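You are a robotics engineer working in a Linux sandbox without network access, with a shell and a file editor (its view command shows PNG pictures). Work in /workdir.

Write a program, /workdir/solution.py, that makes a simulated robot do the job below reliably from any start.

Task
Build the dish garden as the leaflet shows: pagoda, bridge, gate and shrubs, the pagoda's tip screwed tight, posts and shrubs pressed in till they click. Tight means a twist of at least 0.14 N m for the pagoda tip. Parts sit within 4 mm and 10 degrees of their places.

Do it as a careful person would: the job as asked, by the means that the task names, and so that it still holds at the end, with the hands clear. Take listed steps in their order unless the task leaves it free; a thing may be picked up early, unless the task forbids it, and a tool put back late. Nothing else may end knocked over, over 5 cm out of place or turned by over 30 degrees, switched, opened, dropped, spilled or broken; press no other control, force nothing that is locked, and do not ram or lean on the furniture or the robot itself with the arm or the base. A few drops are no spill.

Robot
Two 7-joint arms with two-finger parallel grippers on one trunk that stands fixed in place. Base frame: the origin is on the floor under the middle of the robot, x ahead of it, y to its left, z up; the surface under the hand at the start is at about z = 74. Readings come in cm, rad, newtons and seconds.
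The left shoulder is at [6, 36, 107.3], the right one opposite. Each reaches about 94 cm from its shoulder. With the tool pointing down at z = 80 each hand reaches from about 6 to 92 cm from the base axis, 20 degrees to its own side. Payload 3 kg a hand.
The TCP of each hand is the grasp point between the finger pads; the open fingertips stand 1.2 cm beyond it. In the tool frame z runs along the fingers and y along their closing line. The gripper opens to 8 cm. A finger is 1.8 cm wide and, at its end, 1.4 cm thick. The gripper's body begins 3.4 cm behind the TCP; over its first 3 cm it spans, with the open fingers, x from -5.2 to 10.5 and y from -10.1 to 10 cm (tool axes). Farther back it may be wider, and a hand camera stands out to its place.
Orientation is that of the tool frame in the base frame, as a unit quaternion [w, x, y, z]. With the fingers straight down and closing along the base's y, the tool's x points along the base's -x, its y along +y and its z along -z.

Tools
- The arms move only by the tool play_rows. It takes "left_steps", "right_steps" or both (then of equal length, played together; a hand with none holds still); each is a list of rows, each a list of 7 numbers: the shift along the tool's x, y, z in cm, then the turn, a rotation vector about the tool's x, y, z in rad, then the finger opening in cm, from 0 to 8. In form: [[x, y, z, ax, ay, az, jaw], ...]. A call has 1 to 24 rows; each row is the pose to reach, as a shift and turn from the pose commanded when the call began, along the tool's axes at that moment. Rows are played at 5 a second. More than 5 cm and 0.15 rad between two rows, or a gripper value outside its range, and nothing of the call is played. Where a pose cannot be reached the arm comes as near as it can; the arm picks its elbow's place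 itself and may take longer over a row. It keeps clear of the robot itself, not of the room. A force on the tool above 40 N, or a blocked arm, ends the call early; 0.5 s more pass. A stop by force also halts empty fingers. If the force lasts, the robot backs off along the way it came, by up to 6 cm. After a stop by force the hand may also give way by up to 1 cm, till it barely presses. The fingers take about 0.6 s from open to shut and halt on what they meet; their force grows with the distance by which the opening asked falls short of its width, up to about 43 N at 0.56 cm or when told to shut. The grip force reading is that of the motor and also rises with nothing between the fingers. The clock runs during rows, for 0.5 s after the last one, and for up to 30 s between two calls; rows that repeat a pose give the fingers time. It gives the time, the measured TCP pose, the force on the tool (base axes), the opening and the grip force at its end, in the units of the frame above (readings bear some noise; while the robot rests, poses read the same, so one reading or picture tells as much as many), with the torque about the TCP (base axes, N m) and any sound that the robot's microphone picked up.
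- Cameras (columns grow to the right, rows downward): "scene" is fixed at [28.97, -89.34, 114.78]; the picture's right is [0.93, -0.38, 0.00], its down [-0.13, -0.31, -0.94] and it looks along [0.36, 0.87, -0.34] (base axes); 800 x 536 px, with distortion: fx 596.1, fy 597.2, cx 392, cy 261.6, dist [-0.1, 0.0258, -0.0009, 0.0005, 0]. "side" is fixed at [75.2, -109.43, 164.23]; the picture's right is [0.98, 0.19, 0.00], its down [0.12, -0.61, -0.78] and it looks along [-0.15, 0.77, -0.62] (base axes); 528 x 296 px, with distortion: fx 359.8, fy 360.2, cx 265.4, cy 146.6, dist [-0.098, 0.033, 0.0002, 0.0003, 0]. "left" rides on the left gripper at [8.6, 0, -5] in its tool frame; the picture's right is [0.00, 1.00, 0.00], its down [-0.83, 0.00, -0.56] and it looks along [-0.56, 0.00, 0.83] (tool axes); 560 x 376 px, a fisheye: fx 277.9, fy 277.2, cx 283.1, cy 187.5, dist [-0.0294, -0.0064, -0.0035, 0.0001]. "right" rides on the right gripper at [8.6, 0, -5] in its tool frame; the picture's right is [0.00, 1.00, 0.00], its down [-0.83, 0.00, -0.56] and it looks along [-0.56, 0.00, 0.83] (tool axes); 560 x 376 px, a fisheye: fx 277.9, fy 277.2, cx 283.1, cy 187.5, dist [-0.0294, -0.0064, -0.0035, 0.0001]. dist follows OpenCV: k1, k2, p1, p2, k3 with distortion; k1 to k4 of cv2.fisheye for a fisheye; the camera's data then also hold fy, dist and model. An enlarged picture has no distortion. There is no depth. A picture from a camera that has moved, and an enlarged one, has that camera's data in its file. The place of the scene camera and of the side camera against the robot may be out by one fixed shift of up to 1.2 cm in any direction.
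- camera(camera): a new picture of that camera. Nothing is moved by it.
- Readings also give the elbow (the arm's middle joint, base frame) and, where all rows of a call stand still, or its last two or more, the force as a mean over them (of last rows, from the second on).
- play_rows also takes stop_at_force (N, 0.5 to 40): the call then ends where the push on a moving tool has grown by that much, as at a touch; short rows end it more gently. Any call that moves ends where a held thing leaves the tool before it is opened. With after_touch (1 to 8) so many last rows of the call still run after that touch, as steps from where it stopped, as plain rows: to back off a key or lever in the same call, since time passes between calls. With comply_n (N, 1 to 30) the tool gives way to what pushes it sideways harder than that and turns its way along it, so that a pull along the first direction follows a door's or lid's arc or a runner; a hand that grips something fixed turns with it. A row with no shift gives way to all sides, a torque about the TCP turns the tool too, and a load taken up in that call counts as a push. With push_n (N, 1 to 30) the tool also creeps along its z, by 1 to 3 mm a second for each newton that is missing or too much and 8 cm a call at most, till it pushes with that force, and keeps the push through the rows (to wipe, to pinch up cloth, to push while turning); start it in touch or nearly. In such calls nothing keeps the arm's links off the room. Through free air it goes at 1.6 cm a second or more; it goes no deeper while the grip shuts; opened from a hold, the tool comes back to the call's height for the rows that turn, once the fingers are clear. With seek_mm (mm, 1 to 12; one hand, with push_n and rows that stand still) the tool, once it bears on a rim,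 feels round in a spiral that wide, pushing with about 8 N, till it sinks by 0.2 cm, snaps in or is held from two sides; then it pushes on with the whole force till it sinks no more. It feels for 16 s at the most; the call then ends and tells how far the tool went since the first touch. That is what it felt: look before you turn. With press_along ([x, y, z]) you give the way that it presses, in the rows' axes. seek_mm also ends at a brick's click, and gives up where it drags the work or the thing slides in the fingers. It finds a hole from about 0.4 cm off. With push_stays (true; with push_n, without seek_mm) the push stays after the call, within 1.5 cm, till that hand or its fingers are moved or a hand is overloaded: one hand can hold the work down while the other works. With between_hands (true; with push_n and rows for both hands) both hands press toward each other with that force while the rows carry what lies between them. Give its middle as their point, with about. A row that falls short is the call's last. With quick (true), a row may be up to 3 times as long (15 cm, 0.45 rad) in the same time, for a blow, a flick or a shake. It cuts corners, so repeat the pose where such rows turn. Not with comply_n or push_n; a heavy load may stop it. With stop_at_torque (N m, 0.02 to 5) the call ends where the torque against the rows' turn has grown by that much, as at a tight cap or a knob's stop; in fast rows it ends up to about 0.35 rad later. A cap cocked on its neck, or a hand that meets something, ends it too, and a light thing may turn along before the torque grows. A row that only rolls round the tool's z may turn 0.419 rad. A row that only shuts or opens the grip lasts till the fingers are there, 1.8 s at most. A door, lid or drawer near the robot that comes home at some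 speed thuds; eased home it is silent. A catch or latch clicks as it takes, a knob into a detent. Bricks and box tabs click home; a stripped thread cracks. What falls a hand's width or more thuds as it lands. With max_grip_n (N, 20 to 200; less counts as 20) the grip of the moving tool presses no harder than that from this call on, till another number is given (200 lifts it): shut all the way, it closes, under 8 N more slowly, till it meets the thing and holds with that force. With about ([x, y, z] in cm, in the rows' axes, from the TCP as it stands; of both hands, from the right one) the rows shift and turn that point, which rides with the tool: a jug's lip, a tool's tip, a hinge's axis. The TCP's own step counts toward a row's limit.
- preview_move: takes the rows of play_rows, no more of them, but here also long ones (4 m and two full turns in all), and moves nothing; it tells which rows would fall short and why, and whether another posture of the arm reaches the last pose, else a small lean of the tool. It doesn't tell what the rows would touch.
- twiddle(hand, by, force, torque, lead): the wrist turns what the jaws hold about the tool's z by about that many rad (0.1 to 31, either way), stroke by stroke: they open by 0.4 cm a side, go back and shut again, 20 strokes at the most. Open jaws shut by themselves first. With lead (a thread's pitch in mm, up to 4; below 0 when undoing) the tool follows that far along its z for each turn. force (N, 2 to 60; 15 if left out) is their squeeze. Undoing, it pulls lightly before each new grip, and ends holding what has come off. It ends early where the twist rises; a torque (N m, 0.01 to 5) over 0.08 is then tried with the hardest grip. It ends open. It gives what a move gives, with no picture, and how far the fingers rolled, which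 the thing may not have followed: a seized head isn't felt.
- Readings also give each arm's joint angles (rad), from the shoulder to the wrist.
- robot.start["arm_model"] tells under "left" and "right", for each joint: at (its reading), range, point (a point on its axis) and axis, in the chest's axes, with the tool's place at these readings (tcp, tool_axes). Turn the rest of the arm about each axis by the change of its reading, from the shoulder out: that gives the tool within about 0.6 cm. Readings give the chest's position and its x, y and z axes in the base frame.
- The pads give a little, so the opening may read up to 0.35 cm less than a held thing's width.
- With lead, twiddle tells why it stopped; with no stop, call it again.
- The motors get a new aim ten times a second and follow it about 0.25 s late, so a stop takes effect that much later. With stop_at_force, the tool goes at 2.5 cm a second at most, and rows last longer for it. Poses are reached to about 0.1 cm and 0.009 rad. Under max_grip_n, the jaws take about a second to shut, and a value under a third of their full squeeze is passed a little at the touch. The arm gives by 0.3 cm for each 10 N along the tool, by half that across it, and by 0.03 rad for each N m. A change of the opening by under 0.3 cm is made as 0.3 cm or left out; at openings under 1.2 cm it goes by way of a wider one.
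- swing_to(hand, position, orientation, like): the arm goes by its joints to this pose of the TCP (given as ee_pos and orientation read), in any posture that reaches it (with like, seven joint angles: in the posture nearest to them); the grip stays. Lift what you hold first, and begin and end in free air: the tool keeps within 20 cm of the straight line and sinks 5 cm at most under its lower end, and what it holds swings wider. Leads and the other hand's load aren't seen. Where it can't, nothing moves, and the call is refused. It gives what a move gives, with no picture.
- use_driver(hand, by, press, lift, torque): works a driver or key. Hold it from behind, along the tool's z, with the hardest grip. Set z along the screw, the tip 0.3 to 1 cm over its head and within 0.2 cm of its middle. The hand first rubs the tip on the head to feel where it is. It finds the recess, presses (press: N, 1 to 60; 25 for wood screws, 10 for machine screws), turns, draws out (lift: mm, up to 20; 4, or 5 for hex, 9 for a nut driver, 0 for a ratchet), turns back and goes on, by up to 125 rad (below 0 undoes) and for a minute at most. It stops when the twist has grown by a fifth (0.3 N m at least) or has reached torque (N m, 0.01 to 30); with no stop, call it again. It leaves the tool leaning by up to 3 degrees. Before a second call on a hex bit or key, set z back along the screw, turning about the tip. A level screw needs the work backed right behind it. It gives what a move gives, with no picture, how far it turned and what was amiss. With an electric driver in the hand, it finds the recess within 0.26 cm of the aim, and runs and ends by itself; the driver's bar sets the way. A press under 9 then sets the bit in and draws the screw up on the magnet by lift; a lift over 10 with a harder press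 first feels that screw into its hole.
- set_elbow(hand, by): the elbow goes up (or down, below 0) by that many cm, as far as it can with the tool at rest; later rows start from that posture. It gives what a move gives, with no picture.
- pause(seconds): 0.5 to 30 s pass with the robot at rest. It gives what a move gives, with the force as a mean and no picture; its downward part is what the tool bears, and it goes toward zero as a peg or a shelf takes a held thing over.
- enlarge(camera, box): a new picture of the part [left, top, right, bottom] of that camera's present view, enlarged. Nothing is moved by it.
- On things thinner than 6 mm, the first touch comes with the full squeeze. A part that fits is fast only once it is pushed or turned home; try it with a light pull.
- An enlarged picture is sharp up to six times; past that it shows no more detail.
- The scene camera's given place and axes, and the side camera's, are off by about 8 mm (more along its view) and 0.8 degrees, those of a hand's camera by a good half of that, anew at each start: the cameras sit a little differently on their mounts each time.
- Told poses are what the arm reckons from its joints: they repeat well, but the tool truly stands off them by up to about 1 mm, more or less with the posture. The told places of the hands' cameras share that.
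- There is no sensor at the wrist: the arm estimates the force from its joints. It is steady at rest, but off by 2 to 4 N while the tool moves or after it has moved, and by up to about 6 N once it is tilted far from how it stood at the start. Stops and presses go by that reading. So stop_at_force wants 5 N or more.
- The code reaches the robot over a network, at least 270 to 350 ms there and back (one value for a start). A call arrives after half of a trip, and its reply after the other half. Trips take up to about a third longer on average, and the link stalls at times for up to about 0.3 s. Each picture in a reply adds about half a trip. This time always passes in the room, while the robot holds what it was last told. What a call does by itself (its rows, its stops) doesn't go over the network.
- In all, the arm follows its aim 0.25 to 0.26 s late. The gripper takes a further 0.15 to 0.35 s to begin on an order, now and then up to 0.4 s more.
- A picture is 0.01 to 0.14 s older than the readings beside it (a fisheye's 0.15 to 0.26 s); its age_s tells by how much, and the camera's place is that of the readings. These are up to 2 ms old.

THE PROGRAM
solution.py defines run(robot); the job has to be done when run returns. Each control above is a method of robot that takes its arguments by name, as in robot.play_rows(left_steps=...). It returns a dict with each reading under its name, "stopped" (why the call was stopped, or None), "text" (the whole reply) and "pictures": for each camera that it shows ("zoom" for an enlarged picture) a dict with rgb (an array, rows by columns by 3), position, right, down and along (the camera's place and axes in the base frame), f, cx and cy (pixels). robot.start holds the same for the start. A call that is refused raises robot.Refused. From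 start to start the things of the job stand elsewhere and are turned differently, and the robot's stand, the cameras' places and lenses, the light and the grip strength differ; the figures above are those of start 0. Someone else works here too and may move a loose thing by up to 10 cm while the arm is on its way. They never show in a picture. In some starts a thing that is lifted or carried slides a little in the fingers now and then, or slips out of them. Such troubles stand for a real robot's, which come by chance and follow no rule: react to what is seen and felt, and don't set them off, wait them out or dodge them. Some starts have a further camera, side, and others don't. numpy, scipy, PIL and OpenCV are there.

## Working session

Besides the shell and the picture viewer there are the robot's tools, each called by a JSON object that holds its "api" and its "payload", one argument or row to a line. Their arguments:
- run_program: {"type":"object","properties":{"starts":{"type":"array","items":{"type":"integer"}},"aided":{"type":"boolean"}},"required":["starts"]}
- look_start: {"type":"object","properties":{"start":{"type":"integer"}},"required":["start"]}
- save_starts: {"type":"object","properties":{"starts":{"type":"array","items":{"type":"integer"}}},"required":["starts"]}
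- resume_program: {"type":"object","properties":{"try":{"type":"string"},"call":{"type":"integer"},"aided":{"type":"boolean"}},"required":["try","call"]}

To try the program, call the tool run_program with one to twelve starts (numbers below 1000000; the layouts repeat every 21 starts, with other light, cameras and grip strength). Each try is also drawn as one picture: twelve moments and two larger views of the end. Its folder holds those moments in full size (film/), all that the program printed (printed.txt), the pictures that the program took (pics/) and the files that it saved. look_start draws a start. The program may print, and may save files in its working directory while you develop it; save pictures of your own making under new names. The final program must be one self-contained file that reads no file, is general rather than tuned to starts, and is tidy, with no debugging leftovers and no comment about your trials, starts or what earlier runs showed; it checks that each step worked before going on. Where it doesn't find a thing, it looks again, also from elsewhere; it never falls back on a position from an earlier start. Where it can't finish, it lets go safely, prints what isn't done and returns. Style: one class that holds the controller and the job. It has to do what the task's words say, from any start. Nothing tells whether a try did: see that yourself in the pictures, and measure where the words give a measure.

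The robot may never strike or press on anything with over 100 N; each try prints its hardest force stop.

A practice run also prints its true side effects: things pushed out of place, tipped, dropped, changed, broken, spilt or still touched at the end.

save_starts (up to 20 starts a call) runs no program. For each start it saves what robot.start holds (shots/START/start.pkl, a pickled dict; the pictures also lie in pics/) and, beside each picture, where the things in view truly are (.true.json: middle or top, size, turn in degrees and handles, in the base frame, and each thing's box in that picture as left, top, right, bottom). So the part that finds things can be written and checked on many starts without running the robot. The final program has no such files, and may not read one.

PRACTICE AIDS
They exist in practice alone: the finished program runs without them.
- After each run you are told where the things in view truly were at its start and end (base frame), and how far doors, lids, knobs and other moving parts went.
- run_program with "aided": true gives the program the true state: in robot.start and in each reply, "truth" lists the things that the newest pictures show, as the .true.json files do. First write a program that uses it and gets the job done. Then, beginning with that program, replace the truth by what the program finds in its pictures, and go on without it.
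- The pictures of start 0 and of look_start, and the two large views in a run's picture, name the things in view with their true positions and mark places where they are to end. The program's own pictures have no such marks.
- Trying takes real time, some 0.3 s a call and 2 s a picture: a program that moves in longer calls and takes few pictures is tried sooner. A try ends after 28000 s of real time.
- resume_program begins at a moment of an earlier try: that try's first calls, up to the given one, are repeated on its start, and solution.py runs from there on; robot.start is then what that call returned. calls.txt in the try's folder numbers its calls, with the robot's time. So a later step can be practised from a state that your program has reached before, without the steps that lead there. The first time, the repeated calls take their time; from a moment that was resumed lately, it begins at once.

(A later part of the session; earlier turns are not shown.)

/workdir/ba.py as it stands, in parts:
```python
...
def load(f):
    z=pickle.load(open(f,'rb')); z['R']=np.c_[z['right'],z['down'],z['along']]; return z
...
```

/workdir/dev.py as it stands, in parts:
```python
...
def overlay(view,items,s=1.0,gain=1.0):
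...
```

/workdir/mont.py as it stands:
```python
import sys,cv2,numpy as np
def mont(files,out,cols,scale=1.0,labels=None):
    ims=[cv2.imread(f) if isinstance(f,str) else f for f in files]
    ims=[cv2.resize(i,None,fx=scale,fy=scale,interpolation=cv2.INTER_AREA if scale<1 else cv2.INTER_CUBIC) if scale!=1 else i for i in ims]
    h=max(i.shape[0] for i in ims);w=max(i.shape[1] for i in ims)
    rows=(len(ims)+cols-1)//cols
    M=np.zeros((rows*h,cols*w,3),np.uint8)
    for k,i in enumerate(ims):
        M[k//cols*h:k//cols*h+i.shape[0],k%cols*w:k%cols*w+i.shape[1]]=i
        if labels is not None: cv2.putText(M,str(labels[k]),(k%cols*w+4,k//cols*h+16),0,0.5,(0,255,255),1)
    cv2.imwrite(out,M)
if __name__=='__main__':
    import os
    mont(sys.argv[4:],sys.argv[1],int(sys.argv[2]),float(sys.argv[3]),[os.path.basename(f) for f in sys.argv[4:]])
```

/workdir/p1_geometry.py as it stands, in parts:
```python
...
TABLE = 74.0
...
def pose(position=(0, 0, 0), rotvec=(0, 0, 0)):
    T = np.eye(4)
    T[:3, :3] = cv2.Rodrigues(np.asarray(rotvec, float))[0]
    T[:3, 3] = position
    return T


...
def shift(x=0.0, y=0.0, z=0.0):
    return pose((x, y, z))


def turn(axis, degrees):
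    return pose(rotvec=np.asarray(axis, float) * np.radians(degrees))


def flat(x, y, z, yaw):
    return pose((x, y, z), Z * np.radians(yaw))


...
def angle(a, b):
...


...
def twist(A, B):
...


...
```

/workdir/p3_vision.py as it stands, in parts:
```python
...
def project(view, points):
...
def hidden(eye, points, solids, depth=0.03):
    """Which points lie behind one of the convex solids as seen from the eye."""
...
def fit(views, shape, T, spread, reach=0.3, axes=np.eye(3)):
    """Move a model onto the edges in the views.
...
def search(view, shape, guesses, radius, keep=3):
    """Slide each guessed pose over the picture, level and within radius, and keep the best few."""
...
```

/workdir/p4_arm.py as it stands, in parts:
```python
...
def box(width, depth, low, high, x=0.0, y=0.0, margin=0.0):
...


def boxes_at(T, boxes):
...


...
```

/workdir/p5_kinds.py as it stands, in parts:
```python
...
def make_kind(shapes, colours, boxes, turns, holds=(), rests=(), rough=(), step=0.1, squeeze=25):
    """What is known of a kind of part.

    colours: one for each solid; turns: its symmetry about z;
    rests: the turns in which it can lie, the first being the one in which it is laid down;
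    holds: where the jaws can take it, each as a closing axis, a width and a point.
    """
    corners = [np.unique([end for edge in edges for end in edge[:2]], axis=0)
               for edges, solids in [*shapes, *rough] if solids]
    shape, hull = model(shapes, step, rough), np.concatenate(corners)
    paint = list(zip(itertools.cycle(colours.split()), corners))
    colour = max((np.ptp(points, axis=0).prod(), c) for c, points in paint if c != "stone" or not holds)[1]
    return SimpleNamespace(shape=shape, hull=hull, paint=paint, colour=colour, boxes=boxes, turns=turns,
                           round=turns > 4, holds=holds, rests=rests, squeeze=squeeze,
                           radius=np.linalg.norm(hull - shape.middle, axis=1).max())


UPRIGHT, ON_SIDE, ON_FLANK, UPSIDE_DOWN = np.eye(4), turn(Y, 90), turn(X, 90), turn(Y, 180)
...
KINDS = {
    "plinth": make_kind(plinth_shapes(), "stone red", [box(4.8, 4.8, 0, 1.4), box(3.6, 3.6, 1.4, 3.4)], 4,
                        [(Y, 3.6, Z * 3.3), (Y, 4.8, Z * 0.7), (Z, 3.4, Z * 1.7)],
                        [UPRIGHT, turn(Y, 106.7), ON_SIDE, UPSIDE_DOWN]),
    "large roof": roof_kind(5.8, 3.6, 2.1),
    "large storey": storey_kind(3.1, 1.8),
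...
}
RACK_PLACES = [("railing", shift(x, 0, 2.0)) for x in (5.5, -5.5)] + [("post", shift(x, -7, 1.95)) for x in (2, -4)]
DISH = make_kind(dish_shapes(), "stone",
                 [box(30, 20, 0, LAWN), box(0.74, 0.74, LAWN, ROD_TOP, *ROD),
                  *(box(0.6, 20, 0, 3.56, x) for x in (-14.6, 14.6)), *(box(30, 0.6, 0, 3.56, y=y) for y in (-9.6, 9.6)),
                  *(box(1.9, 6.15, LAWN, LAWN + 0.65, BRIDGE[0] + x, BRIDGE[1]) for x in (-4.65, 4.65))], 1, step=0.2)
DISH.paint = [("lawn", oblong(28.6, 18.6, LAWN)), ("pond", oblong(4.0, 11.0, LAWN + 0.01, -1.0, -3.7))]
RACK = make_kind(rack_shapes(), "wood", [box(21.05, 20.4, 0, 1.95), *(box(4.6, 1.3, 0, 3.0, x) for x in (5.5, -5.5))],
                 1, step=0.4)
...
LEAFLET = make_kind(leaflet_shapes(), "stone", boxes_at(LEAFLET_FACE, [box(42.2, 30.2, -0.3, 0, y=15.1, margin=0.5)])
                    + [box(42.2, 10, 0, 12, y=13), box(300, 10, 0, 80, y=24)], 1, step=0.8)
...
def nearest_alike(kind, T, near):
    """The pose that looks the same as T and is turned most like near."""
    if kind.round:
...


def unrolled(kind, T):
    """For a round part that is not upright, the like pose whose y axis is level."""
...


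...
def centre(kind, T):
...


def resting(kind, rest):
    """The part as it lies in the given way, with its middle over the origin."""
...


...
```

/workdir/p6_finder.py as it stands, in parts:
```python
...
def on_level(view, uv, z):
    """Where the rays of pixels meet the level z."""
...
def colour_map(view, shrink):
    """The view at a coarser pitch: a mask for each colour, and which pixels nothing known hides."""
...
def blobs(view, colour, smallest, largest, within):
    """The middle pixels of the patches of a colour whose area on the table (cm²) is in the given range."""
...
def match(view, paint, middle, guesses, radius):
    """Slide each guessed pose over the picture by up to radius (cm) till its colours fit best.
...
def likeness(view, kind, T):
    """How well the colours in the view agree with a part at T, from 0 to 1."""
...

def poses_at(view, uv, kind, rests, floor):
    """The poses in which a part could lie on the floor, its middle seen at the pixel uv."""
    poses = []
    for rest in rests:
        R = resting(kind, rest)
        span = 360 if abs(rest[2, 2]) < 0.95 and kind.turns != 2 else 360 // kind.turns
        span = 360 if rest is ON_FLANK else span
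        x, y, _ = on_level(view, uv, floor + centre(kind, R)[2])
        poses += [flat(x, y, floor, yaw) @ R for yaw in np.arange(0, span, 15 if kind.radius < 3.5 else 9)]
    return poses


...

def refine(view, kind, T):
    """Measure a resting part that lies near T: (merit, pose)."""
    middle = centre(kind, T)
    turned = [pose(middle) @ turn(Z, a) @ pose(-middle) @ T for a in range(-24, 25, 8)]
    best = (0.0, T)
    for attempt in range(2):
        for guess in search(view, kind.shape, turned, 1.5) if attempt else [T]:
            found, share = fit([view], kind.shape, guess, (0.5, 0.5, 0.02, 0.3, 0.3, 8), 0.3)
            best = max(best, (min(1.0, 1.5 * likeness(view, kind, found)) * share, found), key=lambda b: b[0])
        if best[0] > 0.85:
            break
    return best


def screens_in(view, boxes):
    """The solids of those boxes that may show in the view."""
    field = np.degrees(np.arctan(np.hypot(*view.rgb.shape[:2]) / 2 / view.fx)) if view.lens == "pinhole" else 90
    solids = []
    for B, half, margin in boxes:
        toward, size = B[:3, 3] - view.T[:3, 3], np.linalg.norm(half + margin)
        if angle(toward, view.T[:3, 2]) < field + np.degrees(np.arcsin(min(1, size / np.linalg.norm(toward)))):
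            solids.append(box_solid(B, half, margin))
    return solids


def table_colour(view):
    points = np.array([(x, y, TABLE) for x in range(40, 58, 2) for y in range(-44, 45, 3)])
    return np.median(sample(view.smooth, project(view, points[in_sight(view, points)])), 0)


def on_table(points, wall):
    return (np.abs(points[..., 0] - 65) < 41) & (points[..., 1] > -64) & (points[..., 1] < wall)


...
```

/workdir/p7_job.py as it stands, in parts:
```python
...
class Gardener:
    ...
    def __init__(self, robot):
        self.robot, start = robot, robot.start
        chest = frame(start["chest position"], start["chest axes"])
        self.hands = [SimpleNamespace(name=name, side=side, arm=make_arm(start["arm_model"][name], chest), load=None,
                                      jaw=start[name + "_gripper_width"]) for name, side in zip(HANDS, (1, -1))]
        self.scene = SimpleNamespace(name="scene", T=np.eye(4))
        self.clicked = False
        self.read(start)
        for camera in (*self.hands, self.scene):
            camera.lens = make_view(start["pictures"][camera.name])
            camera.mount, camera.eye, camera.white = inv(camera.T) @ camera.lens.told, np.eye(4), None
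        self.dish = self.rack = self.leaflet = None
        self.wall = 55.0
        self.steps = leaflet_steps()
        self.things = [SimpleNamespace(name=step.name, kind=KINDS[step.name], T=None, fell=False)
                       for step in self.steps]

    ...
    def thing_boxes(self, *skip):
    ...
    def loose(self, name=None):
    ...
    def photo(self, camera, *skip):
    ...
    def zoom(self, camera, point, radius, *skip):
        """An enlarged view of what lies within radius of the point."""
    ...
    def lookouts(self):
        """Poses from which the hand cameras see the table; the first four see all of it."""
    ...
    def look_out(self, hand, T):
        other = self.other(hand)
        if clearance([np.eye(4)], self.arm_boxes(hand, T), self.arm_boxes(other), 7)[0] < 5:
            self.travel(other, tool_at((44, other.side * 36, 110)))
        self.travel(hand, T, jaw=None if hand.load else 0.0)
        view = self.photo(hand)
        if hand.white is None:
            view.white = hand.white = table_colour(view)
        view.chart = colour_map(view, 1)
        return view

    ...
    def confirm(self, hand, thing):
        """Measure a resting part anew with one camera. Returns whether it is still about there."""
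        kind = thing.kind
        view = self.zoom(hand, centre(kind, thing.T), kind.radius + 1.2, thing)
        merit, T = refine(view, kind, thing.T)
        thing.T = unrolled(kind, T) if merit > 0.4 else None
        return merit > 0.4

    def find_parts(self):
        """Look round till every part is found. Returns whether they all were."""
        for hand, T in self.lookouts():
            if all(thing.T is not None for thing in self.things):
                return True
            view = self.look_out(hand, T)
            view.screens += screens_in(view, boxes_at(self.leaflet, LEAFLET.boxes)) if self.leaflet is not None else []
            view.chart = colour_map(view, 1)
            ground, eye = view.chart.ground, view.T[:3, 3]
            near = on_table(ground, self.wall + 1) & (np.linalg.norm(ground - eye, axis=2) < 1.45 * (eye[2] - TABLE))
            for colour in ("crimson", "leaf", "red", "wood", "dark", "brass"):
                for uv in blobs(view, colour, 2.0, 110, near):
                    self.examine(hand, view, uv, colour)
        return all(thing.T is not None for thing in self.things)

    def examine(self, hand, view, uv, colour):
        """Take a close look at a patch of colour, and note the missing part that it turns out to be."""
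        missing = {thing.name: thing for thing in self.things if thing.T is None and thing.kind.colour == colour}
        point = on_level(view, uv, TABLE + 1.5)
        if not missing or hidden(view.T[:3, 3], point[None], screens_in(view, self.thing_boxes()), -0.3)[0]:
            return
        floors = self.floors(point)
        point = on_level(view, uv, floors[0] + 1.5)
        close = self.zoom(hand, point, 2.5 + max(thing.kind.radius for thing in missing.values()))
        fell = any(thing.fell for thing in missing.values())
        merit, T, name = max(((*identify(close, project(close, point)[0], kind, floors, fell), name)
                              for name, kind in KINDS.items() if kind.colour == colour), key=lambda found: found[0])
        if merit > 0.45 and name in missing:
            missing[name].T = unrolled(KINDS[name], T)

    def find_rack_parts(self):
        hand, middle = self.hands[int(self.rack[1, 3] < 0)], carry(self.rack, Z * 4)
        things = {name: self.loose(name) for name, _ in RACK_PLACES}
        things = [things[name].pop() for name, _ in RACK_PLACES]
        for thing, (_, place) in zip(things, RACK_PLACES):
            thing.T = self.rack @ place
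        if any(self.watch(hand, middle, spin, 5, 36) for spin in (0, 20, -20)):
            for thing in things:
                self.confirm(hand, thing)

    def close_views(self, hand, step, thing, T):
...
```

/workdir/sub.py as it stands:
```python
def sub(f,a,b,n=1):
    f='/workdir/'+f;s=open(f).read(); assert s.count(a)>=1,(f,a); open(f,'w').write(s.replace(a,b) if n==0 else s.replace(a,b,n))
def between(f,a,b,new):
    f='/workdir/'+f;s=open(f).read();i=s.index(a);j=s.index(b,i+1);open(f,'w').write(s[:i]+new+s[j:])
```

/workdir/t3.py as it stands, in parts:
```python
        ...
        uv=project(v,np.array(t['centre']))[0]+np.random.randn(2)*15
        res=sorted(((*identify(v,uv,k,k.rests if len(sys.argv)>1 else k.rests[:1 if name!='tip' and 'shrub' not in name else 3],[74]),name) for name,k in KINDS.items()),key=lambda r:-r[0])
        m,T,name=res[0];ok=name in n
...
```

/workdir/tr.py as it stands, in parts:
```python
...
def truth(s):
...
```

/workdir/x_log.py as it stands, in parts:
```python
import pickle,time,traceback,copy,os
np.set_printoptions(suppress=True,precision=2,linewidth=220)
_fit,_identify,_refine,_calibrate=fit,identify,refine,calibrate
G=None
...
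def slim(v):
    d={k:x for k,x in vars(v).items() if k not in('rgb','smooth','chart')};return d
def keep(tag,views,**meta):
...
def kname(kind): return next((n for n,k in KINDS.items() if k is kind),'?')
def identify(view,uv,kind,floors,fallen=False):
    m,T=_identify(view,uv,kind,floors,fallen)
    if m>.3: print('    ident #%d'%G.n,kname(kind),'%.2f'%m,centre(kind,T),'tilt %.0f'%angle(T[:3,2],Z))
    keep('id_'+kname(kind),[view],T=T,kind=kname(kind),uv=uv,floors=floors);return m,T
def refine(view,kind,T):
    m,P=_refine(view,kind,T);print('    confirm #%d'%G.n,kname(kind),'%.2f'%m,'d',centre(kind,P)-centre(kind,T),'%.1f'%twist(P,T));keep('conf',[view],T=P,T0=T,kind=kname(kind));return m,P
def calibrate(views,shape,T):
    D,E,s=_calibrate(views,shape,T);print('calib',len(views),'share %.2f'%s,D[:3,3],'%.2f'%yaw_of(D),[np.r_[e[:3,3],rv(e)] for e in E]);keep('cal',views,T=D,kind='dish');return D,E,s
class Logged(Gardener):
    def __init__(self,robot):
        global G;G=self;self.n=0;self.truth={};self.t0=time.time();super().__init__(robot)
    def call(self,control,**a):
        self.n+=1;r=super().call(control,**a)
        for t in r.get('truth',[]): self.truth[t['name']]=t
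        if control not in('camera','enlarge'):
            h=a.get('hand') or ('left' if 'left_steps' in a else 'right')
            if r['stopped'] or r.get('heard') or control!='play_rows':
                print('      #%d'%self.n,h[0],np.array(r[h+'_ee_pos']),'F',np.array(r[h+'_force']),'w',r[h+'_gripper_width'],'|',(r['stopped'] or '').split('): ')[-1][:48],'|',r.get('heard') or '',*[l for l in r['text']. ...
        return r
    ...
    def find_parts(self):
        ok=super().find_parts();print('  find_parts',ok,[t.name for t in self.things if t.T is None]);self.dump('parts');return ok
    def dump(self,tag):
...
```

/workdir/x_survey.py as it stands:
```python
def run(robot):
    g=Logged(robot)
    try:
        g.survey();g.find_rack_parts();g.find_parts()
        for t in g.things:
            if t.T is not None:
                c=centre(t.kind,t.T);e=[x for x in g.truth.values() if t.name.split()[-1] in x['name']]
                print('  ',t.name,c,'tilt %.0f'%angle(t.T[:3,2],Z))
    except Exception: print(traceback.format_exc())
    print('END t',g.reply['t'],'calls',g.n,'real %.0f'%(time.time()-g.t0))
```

{"api": "run_program", "payload": {
  "starts": [0],
  "aided": true
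}}

```text
start 0: the program ran to its end; ended at 130 s after 65 calls; force stops 0; side effects: none; picture: runs/030_start0/film.png
truly, at the start (base frame, cm): garden dish middle [68.6, -2.3, 82.4], turned -91.0 degrees; pagoda plinth middle [64.4, -32.6, 75.7], turned 146.0 degrees; large roof middle [90.1, -35.1, 75.0], turned 176.0 degrees; large storey middle [75.7, -33.7, 74.9], turned -83.0 degrees; medium roof middle [45.0, -28.3, 74.9], turned -12.0 degrees; small storey middle [40.7, -6.8, 74.8], turned -167.0 degrees; small roof middle [69.0, -45.3, 74.8], turned -165.0 degrees; bridge railing middle [67.4, 39.1, 78.0], turned -97.0 degrees; bridge railing middle [66.0, 28.2, 78.0], turned -97.0 degrees; bridge deck middle [47.7, -20.8, 75.2], turned 177.0 degrees; gate lintel middle [49.7, -0.1, 74.7], turned 164.0 degrees; pagoda tip middle [72.2, -23.3, 75.1], turned 1.0 degrees; gate post middle [60.3, 38.5, 79.2], turned 83.0 degrees; gate post middle [59.5, 32.5, 79.2], turned 83.0 degrees; green shrub middle [90.1, 25.0, 75.9], turned 106.0 degrees; red shrub middle [56.6, 41.1, 76.3], turned -148.0 degrees
truly, at the end (base frame, cm): garden dish middle [68.6, -2.3, 82.4], turned -91.0 degrees; pagoda plinth middle [64.4, -32.6, 75.7], turned 146.0 degrees; large roof middle [90.1, -35.1, 75.0], turned 176.0 degrees; large storey middle [75.7, -33.7, 74.9], turned -83.0 degrees; medium roof middle [45.0, -28.3, 74.9], turned -12.0 degrees; small storey middle [40.7, -6.8, 74.8], turned -167.0 degrees; small roof middle [69.0, -45.3, 74.8], turned -165.0 degrees; bridge railing middle [67.4, 39.1, 78.0], turned -97.0 degrees; bridge railing middle [66.0, 28.2, 78.0], turned -97.0 degrees; bridge deck middle [47.7, -20.8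, 75.2], turned 177.0 degrees; gate lintel middle [49.7, -0.1, 74.7], turned 164.0 degrees; pagoda tip middle [72.2, -23.3, 75.1], turned 1.0 degrees; gate post middle [60.3, 38.5, 79.2], turned 83.0 degrees; gate post middle [59.5, 32.5, 79.2], turned 83.0 degrees; green shrub middle [90.1, 25.0, 75.9], turned 106.0 degrees; red shrub middle [56.6, 41.1, 76.3], turned -148.0 degrees
storey 0.92 [40.6  -6.85 74.8 ] tilt 0
    ident #38 deck 0.99 [ 47.49 -20.96  75.2 ] tilt 0
    ident #39 large roof 0.34 [62.34 12.87 76.9 ] tilt 90
    ident #39 lintel 0.45 [63.23 13.14 78.  ] tilt 0
    ident #41 large roof 0.41 [49.9   2.83 76.9 ] tilt 90
    ident #41 medium roof 0.42 [49.25  0.48 76.35] tilt 90
    ident #41 small roof 0.34 [50.01  2.08 75.8 ] tilt 90
    ident #41 lintel 0.96 [49.61 -0.19 74.7 ] tilt 0
    ident #45 tip 0.31 [61.28  8.01 79.1 ] tilt 0
    ident #52 plinth 0.97 [ 64.4  -32.69  75.7 ] tilt 0
    ident #52 large storey 0.41 [ 64.24 -33.74  75.55] tilt 90
    ident #52 small storey 0.31 [ 66.14 -33.14  75.15] tilt 90
    ident #53 plinth 0.37 [ 75.36 -33.12  76.4 ] tilt 90
    ident #53 large storey 0.95 [ 75.73 -33.77  74.9 ] tilt 0
    ident #53 small storey 0.36 [ 75.63 -32.9   75.15] tilt 90
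    ident #55 large roof 0.51 [49.98  0.04 76.9 ] tilt 90
    ident #55 medium roof 0.45 [50.23  0.69 76.35] tilt 90
    ident #55 lintel 0.99 [49.71 -0.12 74.7 ] tilt 0
    ident #56 large roof 0.45 [ 44.51 -28.28  75.05] tilt 0
    ident #56 medium roof 0.60 [ 45.04 -27.87  74.95] tilt 0
    ident #56 small roof 0.35 [ 46.38 -28.34  75.8 ] tilt 90
    ident #57 medium roof 0.40 [ 67.86 -44.18  76.35] tilt 90
    ident #57 small roof 0.87 [ 68.92 -45.48  74.85] tilt 0
    ident #59 medium roof 0.32 [ 48.39 -18.43  76.35] tilt 90
    ident #59 small roof 0.35 [ 47.73 -18.3   75.8 ] tilt 90
    ident #60 large roof 0.49 [ 86.74 -33.76  76.9 ] tilt 90
    ident #60 medium roof 0.38 [ 89.53 -35.8   74.95] tilt 0
    ident #60 small roof 0.37 [ 89.13 -33.86  74.85] tilt 0
    ident #61 tip 0.77 [ 72.11 -23.37  74.92] tilt 104
    ident #64 green shrub 0.74 [89.99 24.83 75.89] tilt 90
    ident #65 green shrub 0.77 [76.63 50.85 75.89] tilt 90
  find_parts True []
   plinth [ 64.4  -32.69  75.7 ] tilt 0
   large roof [ 86.74 -33.76  76.9 ] tilt 90
   large storey [ 75.73 -33.77  74.9 ] tilt 0
   medium roof [ 45.04 -27.87  74.95] tilt 0
   small storey [40.6  -6.85 74.8 ] tilt 0
   small roof [ 68.92 -45.48  74.85] tilt 0
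   tip [ 72.11 -23.37  74.92] tilt 104
   deck [ 47.49 -20.96  75.2 ] tilt 0
   railing [67.25 38.98 78.07] tilt 0
   railing [65.86 28.07 78.07] tilt 0
   red shrub [56.69 41.15 76.12] tilt 101
   green shrub [76.63 50.85 75.89] tilt 90
   green shrub [89.99 24.83 75.89] tilt 90
   post [60.18 38.39 79.21] tilt 0
   post [59.42 32.41 79.21] tilt 0
   lintel [63.23 13.14 78.  ] tilt 0
END t 126.9 calls 65 real 132
```

```bash
cd /workdir && cat runs/030_*/printed.txt | cut -c1-220; ls runs/030_start0/pics | tail -4
```

```text
calib 7 share 0.98 [68.49 -2.4  73.99] -91.15 [array([-0.39,  0.03, -0.33, -0.26, -0.07,  0.01]), array([ 0.11, -0.05, -0.68, -0.07,  0.08, -0.05])]
survey t 65.2 dish [ 68.49  -2.4  -91.15] rack [ 67.25  33.42 -97.22] leaflet [ 82.68  -3.26 -94.71] wall 64.5 scene [0.32 0.2  1.85] [ 0.43 -0.15 -0.08]
    confirm #30 railing 0.91 d [-0.69  0.11  0.  ] 0.0
    confirm #31 railing 0.91 d [-0.69  0.1  -0.  ] 0.0
    confirm #32 post 0.81 d [-0.63  0.1   0.  ] 8.0
    confirm #33 post 0.81 d [-0.63  0.12  0.  ] 16.1
    ident #36 red shrub 0.67 [56.69 41.15 76.12] tilt 101
    ident #37 large storey 0.46 [40.76 -6.38 75.55] tilt 90
    ident #37 small storey 0.92 [40.6  -6.85 74.8 ] tilt 0
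    ident #38 deck 0.99 [ 47.49 -20.96  75.2 ] tilt 0
    ident #39 large roof 0.34 [62.34 12.87 76.9 ] tilt 90
    ident #39 lintel 0.45 [63.23 13.14 78.  ] tilt 0
    ident #41 large roof 0.41 [49.9   2.83 76.9 ] tilt 90
    ident #41 medium roof 0.42 [49.25  0.48 76.35] tilt 90
    ident #41 small roof 0.34 [50.01  2.08 75.8 ] tilt 90
    ident #41 lintel 0.96 [49.61 -0.19 74.7 ] tilt 0
    ident #45 tip 0.31 [61.28  8.01 79.1 ] tilt 0
    ident #52 plinth 0.97 [ 64.4  -32.69  75.7 ] tilt 0
    ident #52 large storey 0.41 [ 64.24 -33.74  75.55] tilt 90
    ident #52 small storey 0.31 [ 66.14 -33.14  75.15] tilt 90
    ident #53 plinth 0.37 [ 75.36 -33.12  76.4 ] tilt 90
    ident #53 large storey 0.95 [ 75.73 -33.77  74.9 ] tilt 0
    ident #53 small storey 0.36 [ 75.63 -32.9   75.15] tilt 90
    ident #55 large roof 0.51 [49.98  0.04 76.9 ] tilt 90
    ident #55 medium roof 0.45 [50.23  0.69 76.35] tilt 90
    ident #55 lintel 0.99 [49.71 -0.12 74.7 ] tilt 0
    ident #56 large roof 0.45 [ 44.51 -28.28  75.05] tilt 0
    ident #56 medium roof 0.60 [ 45.04 -27.87  74.95] tilt 0
    ident #56 small roof 0.35 [ 46.38 -28.34  75.8 ] tilt 90
    ident #57 medium roof 0.40 [ 67.86 -44.18  76.35] tilt 90
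    ident #57 small roof 0.87 [ 68.92 -45.48  74.85] tilt 0
    ident #59 medium roof 0.32 [ 48.39 -18.43  76.35] tilt 90
    ident #59 small roof 0.35 [ 47.73 -18.3   75.8 ] tilt 90
    ident #60 large roof 0.49 [ 86.74 -33.76  76.9 ] tilt 90
    ident #60 medium roof 0.38 [ 89.53 -35.8   74.95] tilt 0
    ident #60 small roof 0.37 [ 89.13 -33.86  74.85] tilt 0
    ident #61 tip 0.77 [ 72.11 -23.37  74.92] tilt 104
    ident #64 green shrub 0.74 [89.99 24.83 75.89] tilt 90
    ident #65 green shrub 0.77 [76.63 50.85 75.89] tilt 90
  find_parts True []
   plinth [ 64.4  -32.69  75.7 ] tilt 0
   large roof [ 86.74 -33.76  76.9 ] tilt 90
   large storey [ 75.73 -33.77  74.9 ] tilt 0
   medium roof [ 45.04 -27.87  74.95] tilt 0
   small storey [40.6  -6.85 74.8 ] tilt 0
   small roof [ 68.92 -45.48  74.85] tilt 0
   tip [ 72.11 -23.37  74.92] tilt 104
   deck [ 47.49 -20.96  75.2 ] tilt 0
   railing [67.25 38.98 78.07] tilt 0
   railing [65.86 28.07 78.07] tilt 0
   red shrub [56.69 41.15 76.12] tilt 101
   green shrub [76.63 50.85 75.89] tilt 90
   green shrub [89.99 24.83 75.89] tilt 90
   post [60.18 38.39 79.21] tilt 0
   post [59.42 32.41 79.21] tilt 0
   lintel [63.23 13.14 78.  ] tilt 0
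END t 126.9 calls 65 real 132
082_zoom.json
082_zoom.png
083_zoom.json
083_zoom.png
```

```bash
cd /workdir && python3 - <<'EOF'
from sub import *
sub('x_log.py',"d={k:x for k,x in vars(v).items() if k not in('rgb','smooth','chart')};return d","d={k:x for k,x in vars(v).items() if k not in('rgb','smooth','chart')};d['png']=cv2.imencode('.png',v.rgb)[1];return d")
sub('x_log.py',"    keep('id_'+kname(kind),[view],T=T,kind=kname(kind),uv=uv,floors=floors);return m,T","    if getattr(G,'idn',0)!=G.n or m>G.idm: G.idn,G.idm=G.n,m;keep('id',[view],T=T,kind=kname(kind),uv=uv,floors=floors,merit=m)\n    return m,T")
sub('x_log.py',"if m>.3: print","if m>.45: print")
sub('p5_kinds.py','''RACK_PLACES = [("railing", shift(x, 0, 2.0)) for x in (5.5, -5.5)] + [("post", shift(x, -7, 1.95)) for x in (2, -4)]''','''RACK_PLACES = ([("railing", shift(x, -0.65, 2.0)) for x in (5.5, -5.5)]
               + [("post", shift(x, -7.65, 1.95)) for x in (2, -4)])''')
sub('p5_kinds.py','box(4.6, 1.3, 0, 3.0, x)','box(4.6, 1.3, 0, 3.0, x, -0.65)')
EOF
cat >> dev.py <<'EOF'
def lk(f):
    k=pickle.load(open(f,'rb'));V=[]
    for d in k['views']:
        v=SimpleNamespace(**d);v.rgb=cv2.imdecode(d['png'],1);v.smooth=cv2.GaussianBlur(v.rgb.astype(np.float32),(0,0),0.9);V.append(v)
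    k['views']=V;k['K']=DISH if k['kind']=='dish' else KINDS.get(k['kind']);return SimpleNamespace(**k)
def kf(run,n): return sorted(glob.glob('/workdir/runs/%s*/k%04d_*.pk'%(run,n)))[0]
EOF
cat > sk.py <<'EOF'
# sk.py RUNPREFIX cols size [-r] n n n : overlays of kept views
from dev import *
run,cols,size=sys.argv[1],int(sys.argv[2]),int(sys.argv[3]);ims=[];lab=[]
raw='-r' in sys.argv
for n in [a for a in sys.argv[4:] if a!='-r']:
    r=run
    if ':' in n: r,n=n.split(':')
    k=lk(kf(r,int(n)))
    for v in k.views:
        g=np.clip(120/np.median(v.rgb),1,2.2)
        ims.append(overlay(v,[(k.K.shape,k.T)] if k.T is not None and not raw else [],size/max(v.rgb.shape[:2]),g));lab.append('%s %s %s'%(n,v.name,k.kind))
mont(ims,'v/a.png',cols,1,lab)
EOF
python3 - <<'EOF'
from dev import *
import json
R='runs/030_start0/'
zs=sorted(glob.glob(R+'pics/*_zoom.png'));calls=[int(l.split()[0]) for l in open(R+'calls.txt') if 'enlarge' in l]
M=dict(zip(calls,zs));ims=[]
for n,name in((39,'lintel'),(56,'medium_roof'),(60,'large_roof')):
    k=pickle.load(open(R+'k%04d_id_%s.pk'%(n,name),'rb'));v=SimpleNamespace(**k['views'][0]);v.rgb=cv2.imread(M[n])[:,:,::-1].copy();v.smooth=cv2.GaussianBlur(v.rgb.astype(np.float32),(0,0),0.9)
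    ims.append(overlay(v,[(KINDS[k['kind']].shape,k['T'])],.7,1.5));c=colour_map(v,1);ims.append(cv2.resize(np.dstack([c.masks['dark']*255,c.free*80,c.masks['wood']*255]).astype(np.uint8),None,fx=.7,fy=.7))
    print(v.white,v.smooth[280,280],v.smooth[20,20],v.smooth[540,540])
mont(ims[::2]+ims[1::2],'v/a.png',3)
EOF
```

```text
[117.477 117.771 111.209] [139.428 137.751 125.741] [105.137 107.354 103.274] [130.533 131.976 124.477]
[137.077 141.845 139.013] [88.79  75.82  65.722] [160.632 167.381 166.423] [139.747 101.542  62.048]
[137.077 141.845 139.013] [85.834 74.585 64.115] [170.192 176.681 175.336] [105.421 105.981 100.151]
```

View /workdir/v/a.png

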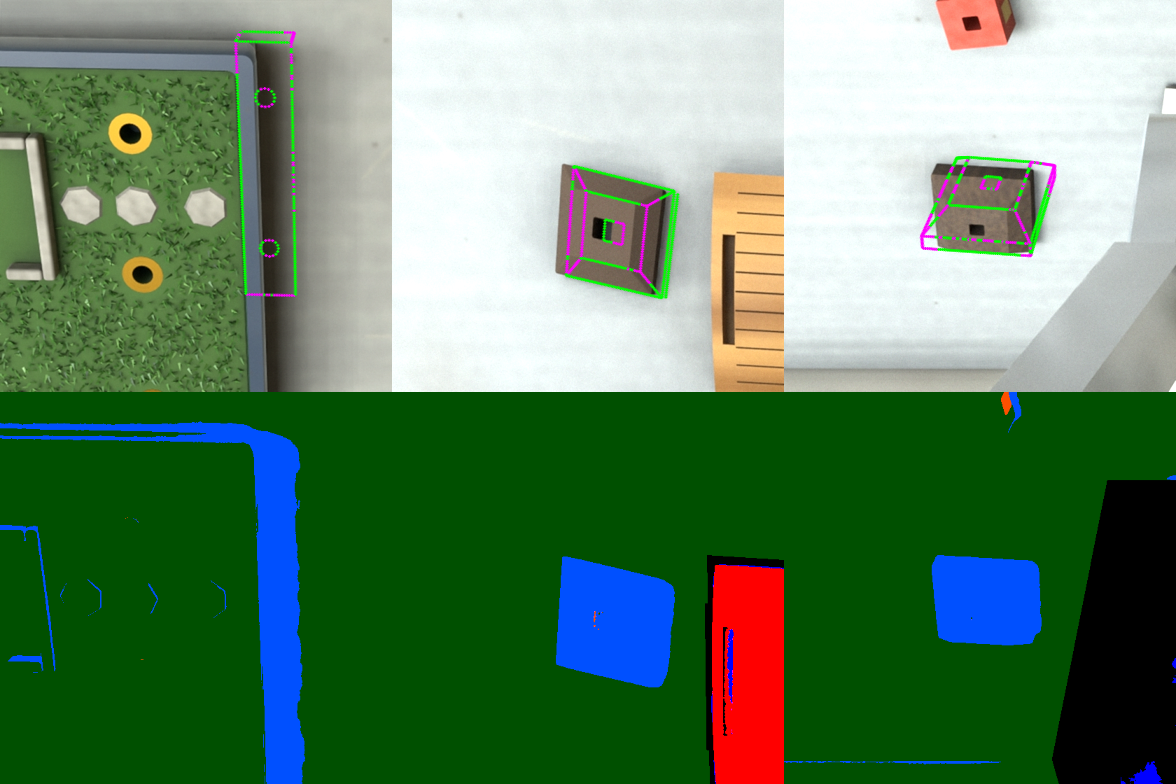

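```bash
cd /workdir && python3 - <<'EOF'
from sub import *
between('p6_finder.py','def identify(','def screens_in','''def refine(view, kind, T):
    """Measure a resting part that lies near T: (merit, pose)."""
    middle = centre(kind, T)
    turned = [pose(middle) @ turn(Z, a) @ pose(-middle) @ T for a in range(-18, 19, 6)]
    best = (0.0, T)
    for attempt in range(2):
        for guess in search(view, kind.shape, turned, 1.3, 2) if attempt else [T]:
            found, share = fit([view], kind.shape, guess, (0.5, 0.5, 0.02, 0.3, 0.3, 8), 0.3)
            best = max(best, (min(1.0, 1.25 * likeness(view, kind, found)) * share, found), key=lambda b: b[0])
        if best[0] > 0.85:
            break
    return best


def identify(view, uv, kind, floors, fallen=False):
    """The best reading of the view as a part of this kind near the pixel uv: (merit, pose)."""
    best = (0.0, None)
    for floor, rest in itertools.product(floors, kind.rests):
        if fallen or rest is not UPSIDE_DOWN:
            ranked = match(view, kind.paint, kind.shape.middle, poses_at(view, uv, kind, rest, floor),
                           1.0 + kind.radius / 3)
            tried = []
            for score, T in ranked:
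                if score < max(0.35, ranked[0][0] - 0.12, best[0] - 0.25) or len(tried) == 2:
                    break
                if all(twist(nearest_alike(kind, T, other), other) > 25 for other in tried):
                    tried.append(T)
                    merit, T = refine(view, kind, T)
                    best = max(best, (merit - 0.04 * (rest is not kind.rests[0]), T), key=lambda b: b[0])
    return best


''')
between('p6_finder.py','def poses_at(','def refine','''def poses_at(view, uv, kind, rest, floor):
    """The poses in which a part could lie on the floor in the given way, its middle seen at the pixel uv."""
    R = resting(kind, rest)
    span = 360 // kind.turns if abs(rest[2, 2]) > 0.95 else 360
    x, y, _ = on_level(view, uv, floor + centre(kind, R)[2])
    return [flat(x, y, floor, yaw) @ R for yaw in np.arange(0, span, 15 if kind.radius < 3.5 else 9)]


''')
sub('p7_job.py','T=None, fell=False)','T=None, fell=False, sure=0.0)')
between('p7_job.py','    def find_parts(self):','    def find_rack_parts','''    def find_parts(self):
        """Look round till every part is found; a doubtful find may give way to a better one."""
        for count, (hand, T) in enumerate(self.lookouts()):
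            if all(thing.T is not None and (count >= 4 or thing.sure > thing.kind.proof) for thing in self.things):
                return
            view = self.look_out(hand, T)
            view.screens += screens_in(view, boxes_at(self.leaflet, LEAFLET.boxes)) if self.leaflet is not None else []
            view.chart = colour_map(view, 1)
            ground, eye = view.chart.ground, view.T[:3, 3]
            near = on_table(ground, self.wall + 1) & (np.linalg.norm(ground - eye, axis=2) < 1.45 * (eye[2] - TABLE))
            for colour in ("crimson", "leaf", "red", "wood", "dark", "brass"):
                for uv in blobs(view, colour, 2.0, 110, near):
                    self.examine(hand, view, uv, colour)

    def doubtful(self):
        return [thing for thing in self.loose() if thing.T is None or thing.sure <= thing.kind.proof]

    def examine(self, hand, view, uv, colour):
        """Take a close look at a patch of colour, and note the missing part that it turns out to be."""
        wanted = [thing for thing in self.doubtful() if thing.kind.colour == colour]
        point = on_level(view, uv, TABLE + 1.5)
        known = screens_in(view, self.thing_boxes(*self.doubtful()))
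        if not wanted or hidden(view.T[:3, 3], point[None], known, -0.3)[0]:
            return
        floors = self.floors(point)
        point = on_level(view, uv, floors[0] + 1.5)
        close = self.zoom(hand, point, 2.5 + max(thing.kind.radius for thing in wanted), *self.doubtful())
        fell = any(thing.fell for thing in wanted)
        merit, T, kind = max(((*identify(close, project(close, point)[0], kind, floors, fell), kind)
                              for name, kind in KINDS.items() if any(thing.name == name for thing in wanted)),
                             key=lambda found: found[0])
        if merit > kind.proof - 0.25:
            here = [thing for thing in wanted if thing.T is not None
                    and np.linalg.norm(centre(thing.kind, thing.T) - centre(kind, T)) < 2.5]
            if all(thing.sure < merit for thing in here):
                for thing in here:
                    thing.T = None
                thing = min((t for t in wanted if t.kind is kind), key=lambda t: t.sure * (t.T is not None))
                if thing.T is None or thing.sure < merit:
                    thing.T, thing.sure = unrolled(kind, T), merit

''')
sub('p7_job.py','''            if all(thing.T is not None and (count >= 4 or thing.sure > thing.kind.proof) for thing in self.things):''','''            if all(thing.T is not None and count >= 4 for thing in self.doubtful()):''')
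sub('p7_job.py','''        view = self.photo(hand)
''','''        view = self.photo(hand, *self.doubtful())
''')
sub('p7_job.py','''        merit, T = refine(view, kind, thing.T)
        thing.T = unrolled(kind, T) if merit > 0.4 else None
        return merit > 0.4''','''        thing.sure, T = refine(view, kind, thing.T)
        thing.T = unrolled(kind, T) if thing.sure > kind.proof - 0.2 else None
        return thing.T is not None''')
sub('p5_kinds.py','rests=rests, squeeze=squeeze,','rests=rests, squeeze=squeeze, proof=0.6 if turns > 4 else 0.72,')
sub('x_log.py',"def refine(view,kind,T):\n","def refine(view,kind,T):\n    if sys._getframe(1).f_code.co_name=='identify': return _refine(view,kind,T)\n")
sub('x_log.py',"import pickle,","import sys,pickle,")
sub('x_log.py',"ok=super().find_parts();print('  find_parts',ok,[t.name for t in self.things if t.T is None]);self.dump('parts');return ok","super().find_parts();print('  find_parts #%d'%self.n,[(t.name,t.T is not None and round(t.sure,2)) for t in self.doubtful()]);self.dump('parts')")
sub('t3.py',"identify(v,uv,k,k.rests if len(sys.argv)>1 else k.rests[:1 if name!='tip' and 'shrub' not in name else 3],[74])","identify(v,uv,k,[74],len(sys.argv)>1)")
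sub('x_survey.py',"print('  ',t.name,c,'tilt %.0f'%angle(t.T[:3,2],Z))","d=min([np.linalg.norm((c-x['centre'])[:2]) for x in g.all if t.name.split()[-1] in x['name'] and (' ' not in t.name or t.name in x['name'])] or [99]);out.append('%s %.2f %.1f %d'%(t.name,t.sure,d,angle(t.T[:3,2],Z)))\n        print('RES',' | '.join(out))")
sub('x_survey.py',"g.find_parts()","g.find_parts();out=[]")
sub('x_log.py',"self.truth={};","self.truth={};self.all=[];")
sub('x_log.py',"self.truth[t['name']]=t","self.truth[t['name']]=t;self.all.append(t)")
EOF
python3 t3.py 2>&1 | cut -c1-400; python3 build.py x_log.py x_survey.py && python3 -c "import solution"
```

```text
100 23 deck 0.98/0.00 0.9 0 | lintel 0.99/0.58 1.0 0 | red shrub 0.71/0.00 1.2 89 | large storey 1.00/0.42 0.7 0 | medium roof 0.95/0.51 0.5 0 | green shrub 0.72/0.26 1.0 89 | plinth 0.99/0.47 0.8 0 | large roof 0.94/0.39 0.6 0 | small storey 1.00/0.38 0.7 0 | small roof 0.94/0.46 0.7 0 | tip 0.89/0.00 0.6 90
101 24 deck 1.00/0.00 0.1 0 | red shrub 0.85/0.00 0.0 89 | large storey 0.98/0.41 0.3 0 | medium roof 0.91/0.41 0.5 0 | small storey 0.94/0.45 0.3 0 | small roof 0.92/0.41 0.4 0 | lintel 0.94/0.48 0.6 0 | green shrub 0.84/0.30 0.3 89 | plinth 0.93/0.36 0.5 0 | large roof 0.89/0.37 0.4 0 | tip 0.92/0.00 0.5 90
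102 24 deck 1.00/0.00 0.6 0 | red shrub 0.95/0.00 0.9 89 | large storey 1.00/0.40 0.5 0 | small storey 1.00/0.37 0.4 0 | small roof 0.90/0.41 0.6 0 | lintel 0.99/0.26 0.8 0 | green shrub 0.83/0.33 1.0 89 | plinth 0.98/0.37 0.6 0 | large roof 0.93/0.34 0.5 0 | medium roof 0.94/0.41 0.5 0 | tip 0.89/0.00 0.4 90
105 25 red shrub 0.72/0.34 0.2 100 | plinth 0.81/0.41 0.4 0 | medium roof 0.86/0.46 0.2 0 | small storey 0.95/0.37 0.5 0 | deck 0.95/0.00 0.1 0 | lintel 0.90/0.48 0.8 0 | green shrub 0.80/0.00 0.1 89 | large roof 0.87/0.41 0.8 0 | large storey 0.99/0.38 0.4 0 | small roof 0.81/0.35 0.1 0 | tip 0.74/0.00 0.6 90
108 23 lintel 0.99/0.49 0.5 0 | green shrub 0.96/0.00 0.4 90 | large storey 0.99/0.44 0.5 0 | small storey 1.00/0.42 0.3 0 | small roof 0.89/0.48 0.3 0 | deck 1.00/0.00 0.3 0 | red shrub 0.69/0.30 0.8 101 | plinth 0.95/0.45 0.6 0 | large roof 0.94/0.49 0.3 0 | medium roof 0.94/0.47 0.5 0 | tip 0.92/0.00 0.7 89
112 21 lintel 0.86/0.49 0.2 0 | tip 0.97/0.00 0.3 89 | plinth 0.98/0.31 0.4 0 | large roof 0.97/0.42 0.3 0 | large storey 1.00/0.34 0.3 0 | small roof 0.94/0.41 0.3 0 | deck 1.00/0.00 0.3 0 | green shrub 0.85/0.00 0.2 89 | red shrub 0.71/0.00 0.1 100 | medium roof 0.94/0.43 0.3 0 | small storey 0.97/0.45 0.2 0
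116 26 plinth 0.97/0.38 0.2 0 | small storey 1.00/0.44 0.1 0 | deck 1.00/0.26 0.2 0 | lintel 0.98/0.46 0.3 0 | tip 0.95/0.00 0.2 89 | green shrub 0.79/0.29 0.5 90 | red shrub 0.89/0.00 0.3 90 | large roof 0.92/0.40 0.1 0 | large storey 1.00/0.43 0.1 0 | medium roof 0.89/0.42 0.2 0 | small roof 0.90/0.37 0.1 0
118 25 lintel 0.91/0.57 0.3 0 | green shrub 0.80/0.19 0.4 100 | medium roof 0.94/0.45 0.6 0 | small storey 0.98/0.40 0.7 0 | deck 1.00/0.00 0.6 0 | red shrub 0.79/0.35 0.5 89 | plinth 0.99/0.40 0.8 0 | large roof 0.94/0.35 0.7 0 | large storey 1.00/0.38 0.8 0 | small roof 0.91/0.42 0.7 0 | tip 0.96/0.00 1.0 90
119 25 lintel 0.94/0.46 0.9 0 | red shrub 0.89/0.00 0.6 90 | large storey 0.95/0.46 0.4 0 | medium roof 0.81/0.50 0.5 0 | small storey 1.00/0.51 0.3 0 | deck 0.84/0.00 0.7 0 | tip 0.97/0.00 0.5 89 | green shrub 0.88/0.00 0.7 100 | plinth 0.94/0.43 0.4 0 | large roof 0.81/0.35 0.3 0 | small roof 0.87/0.47 0.4 0
```

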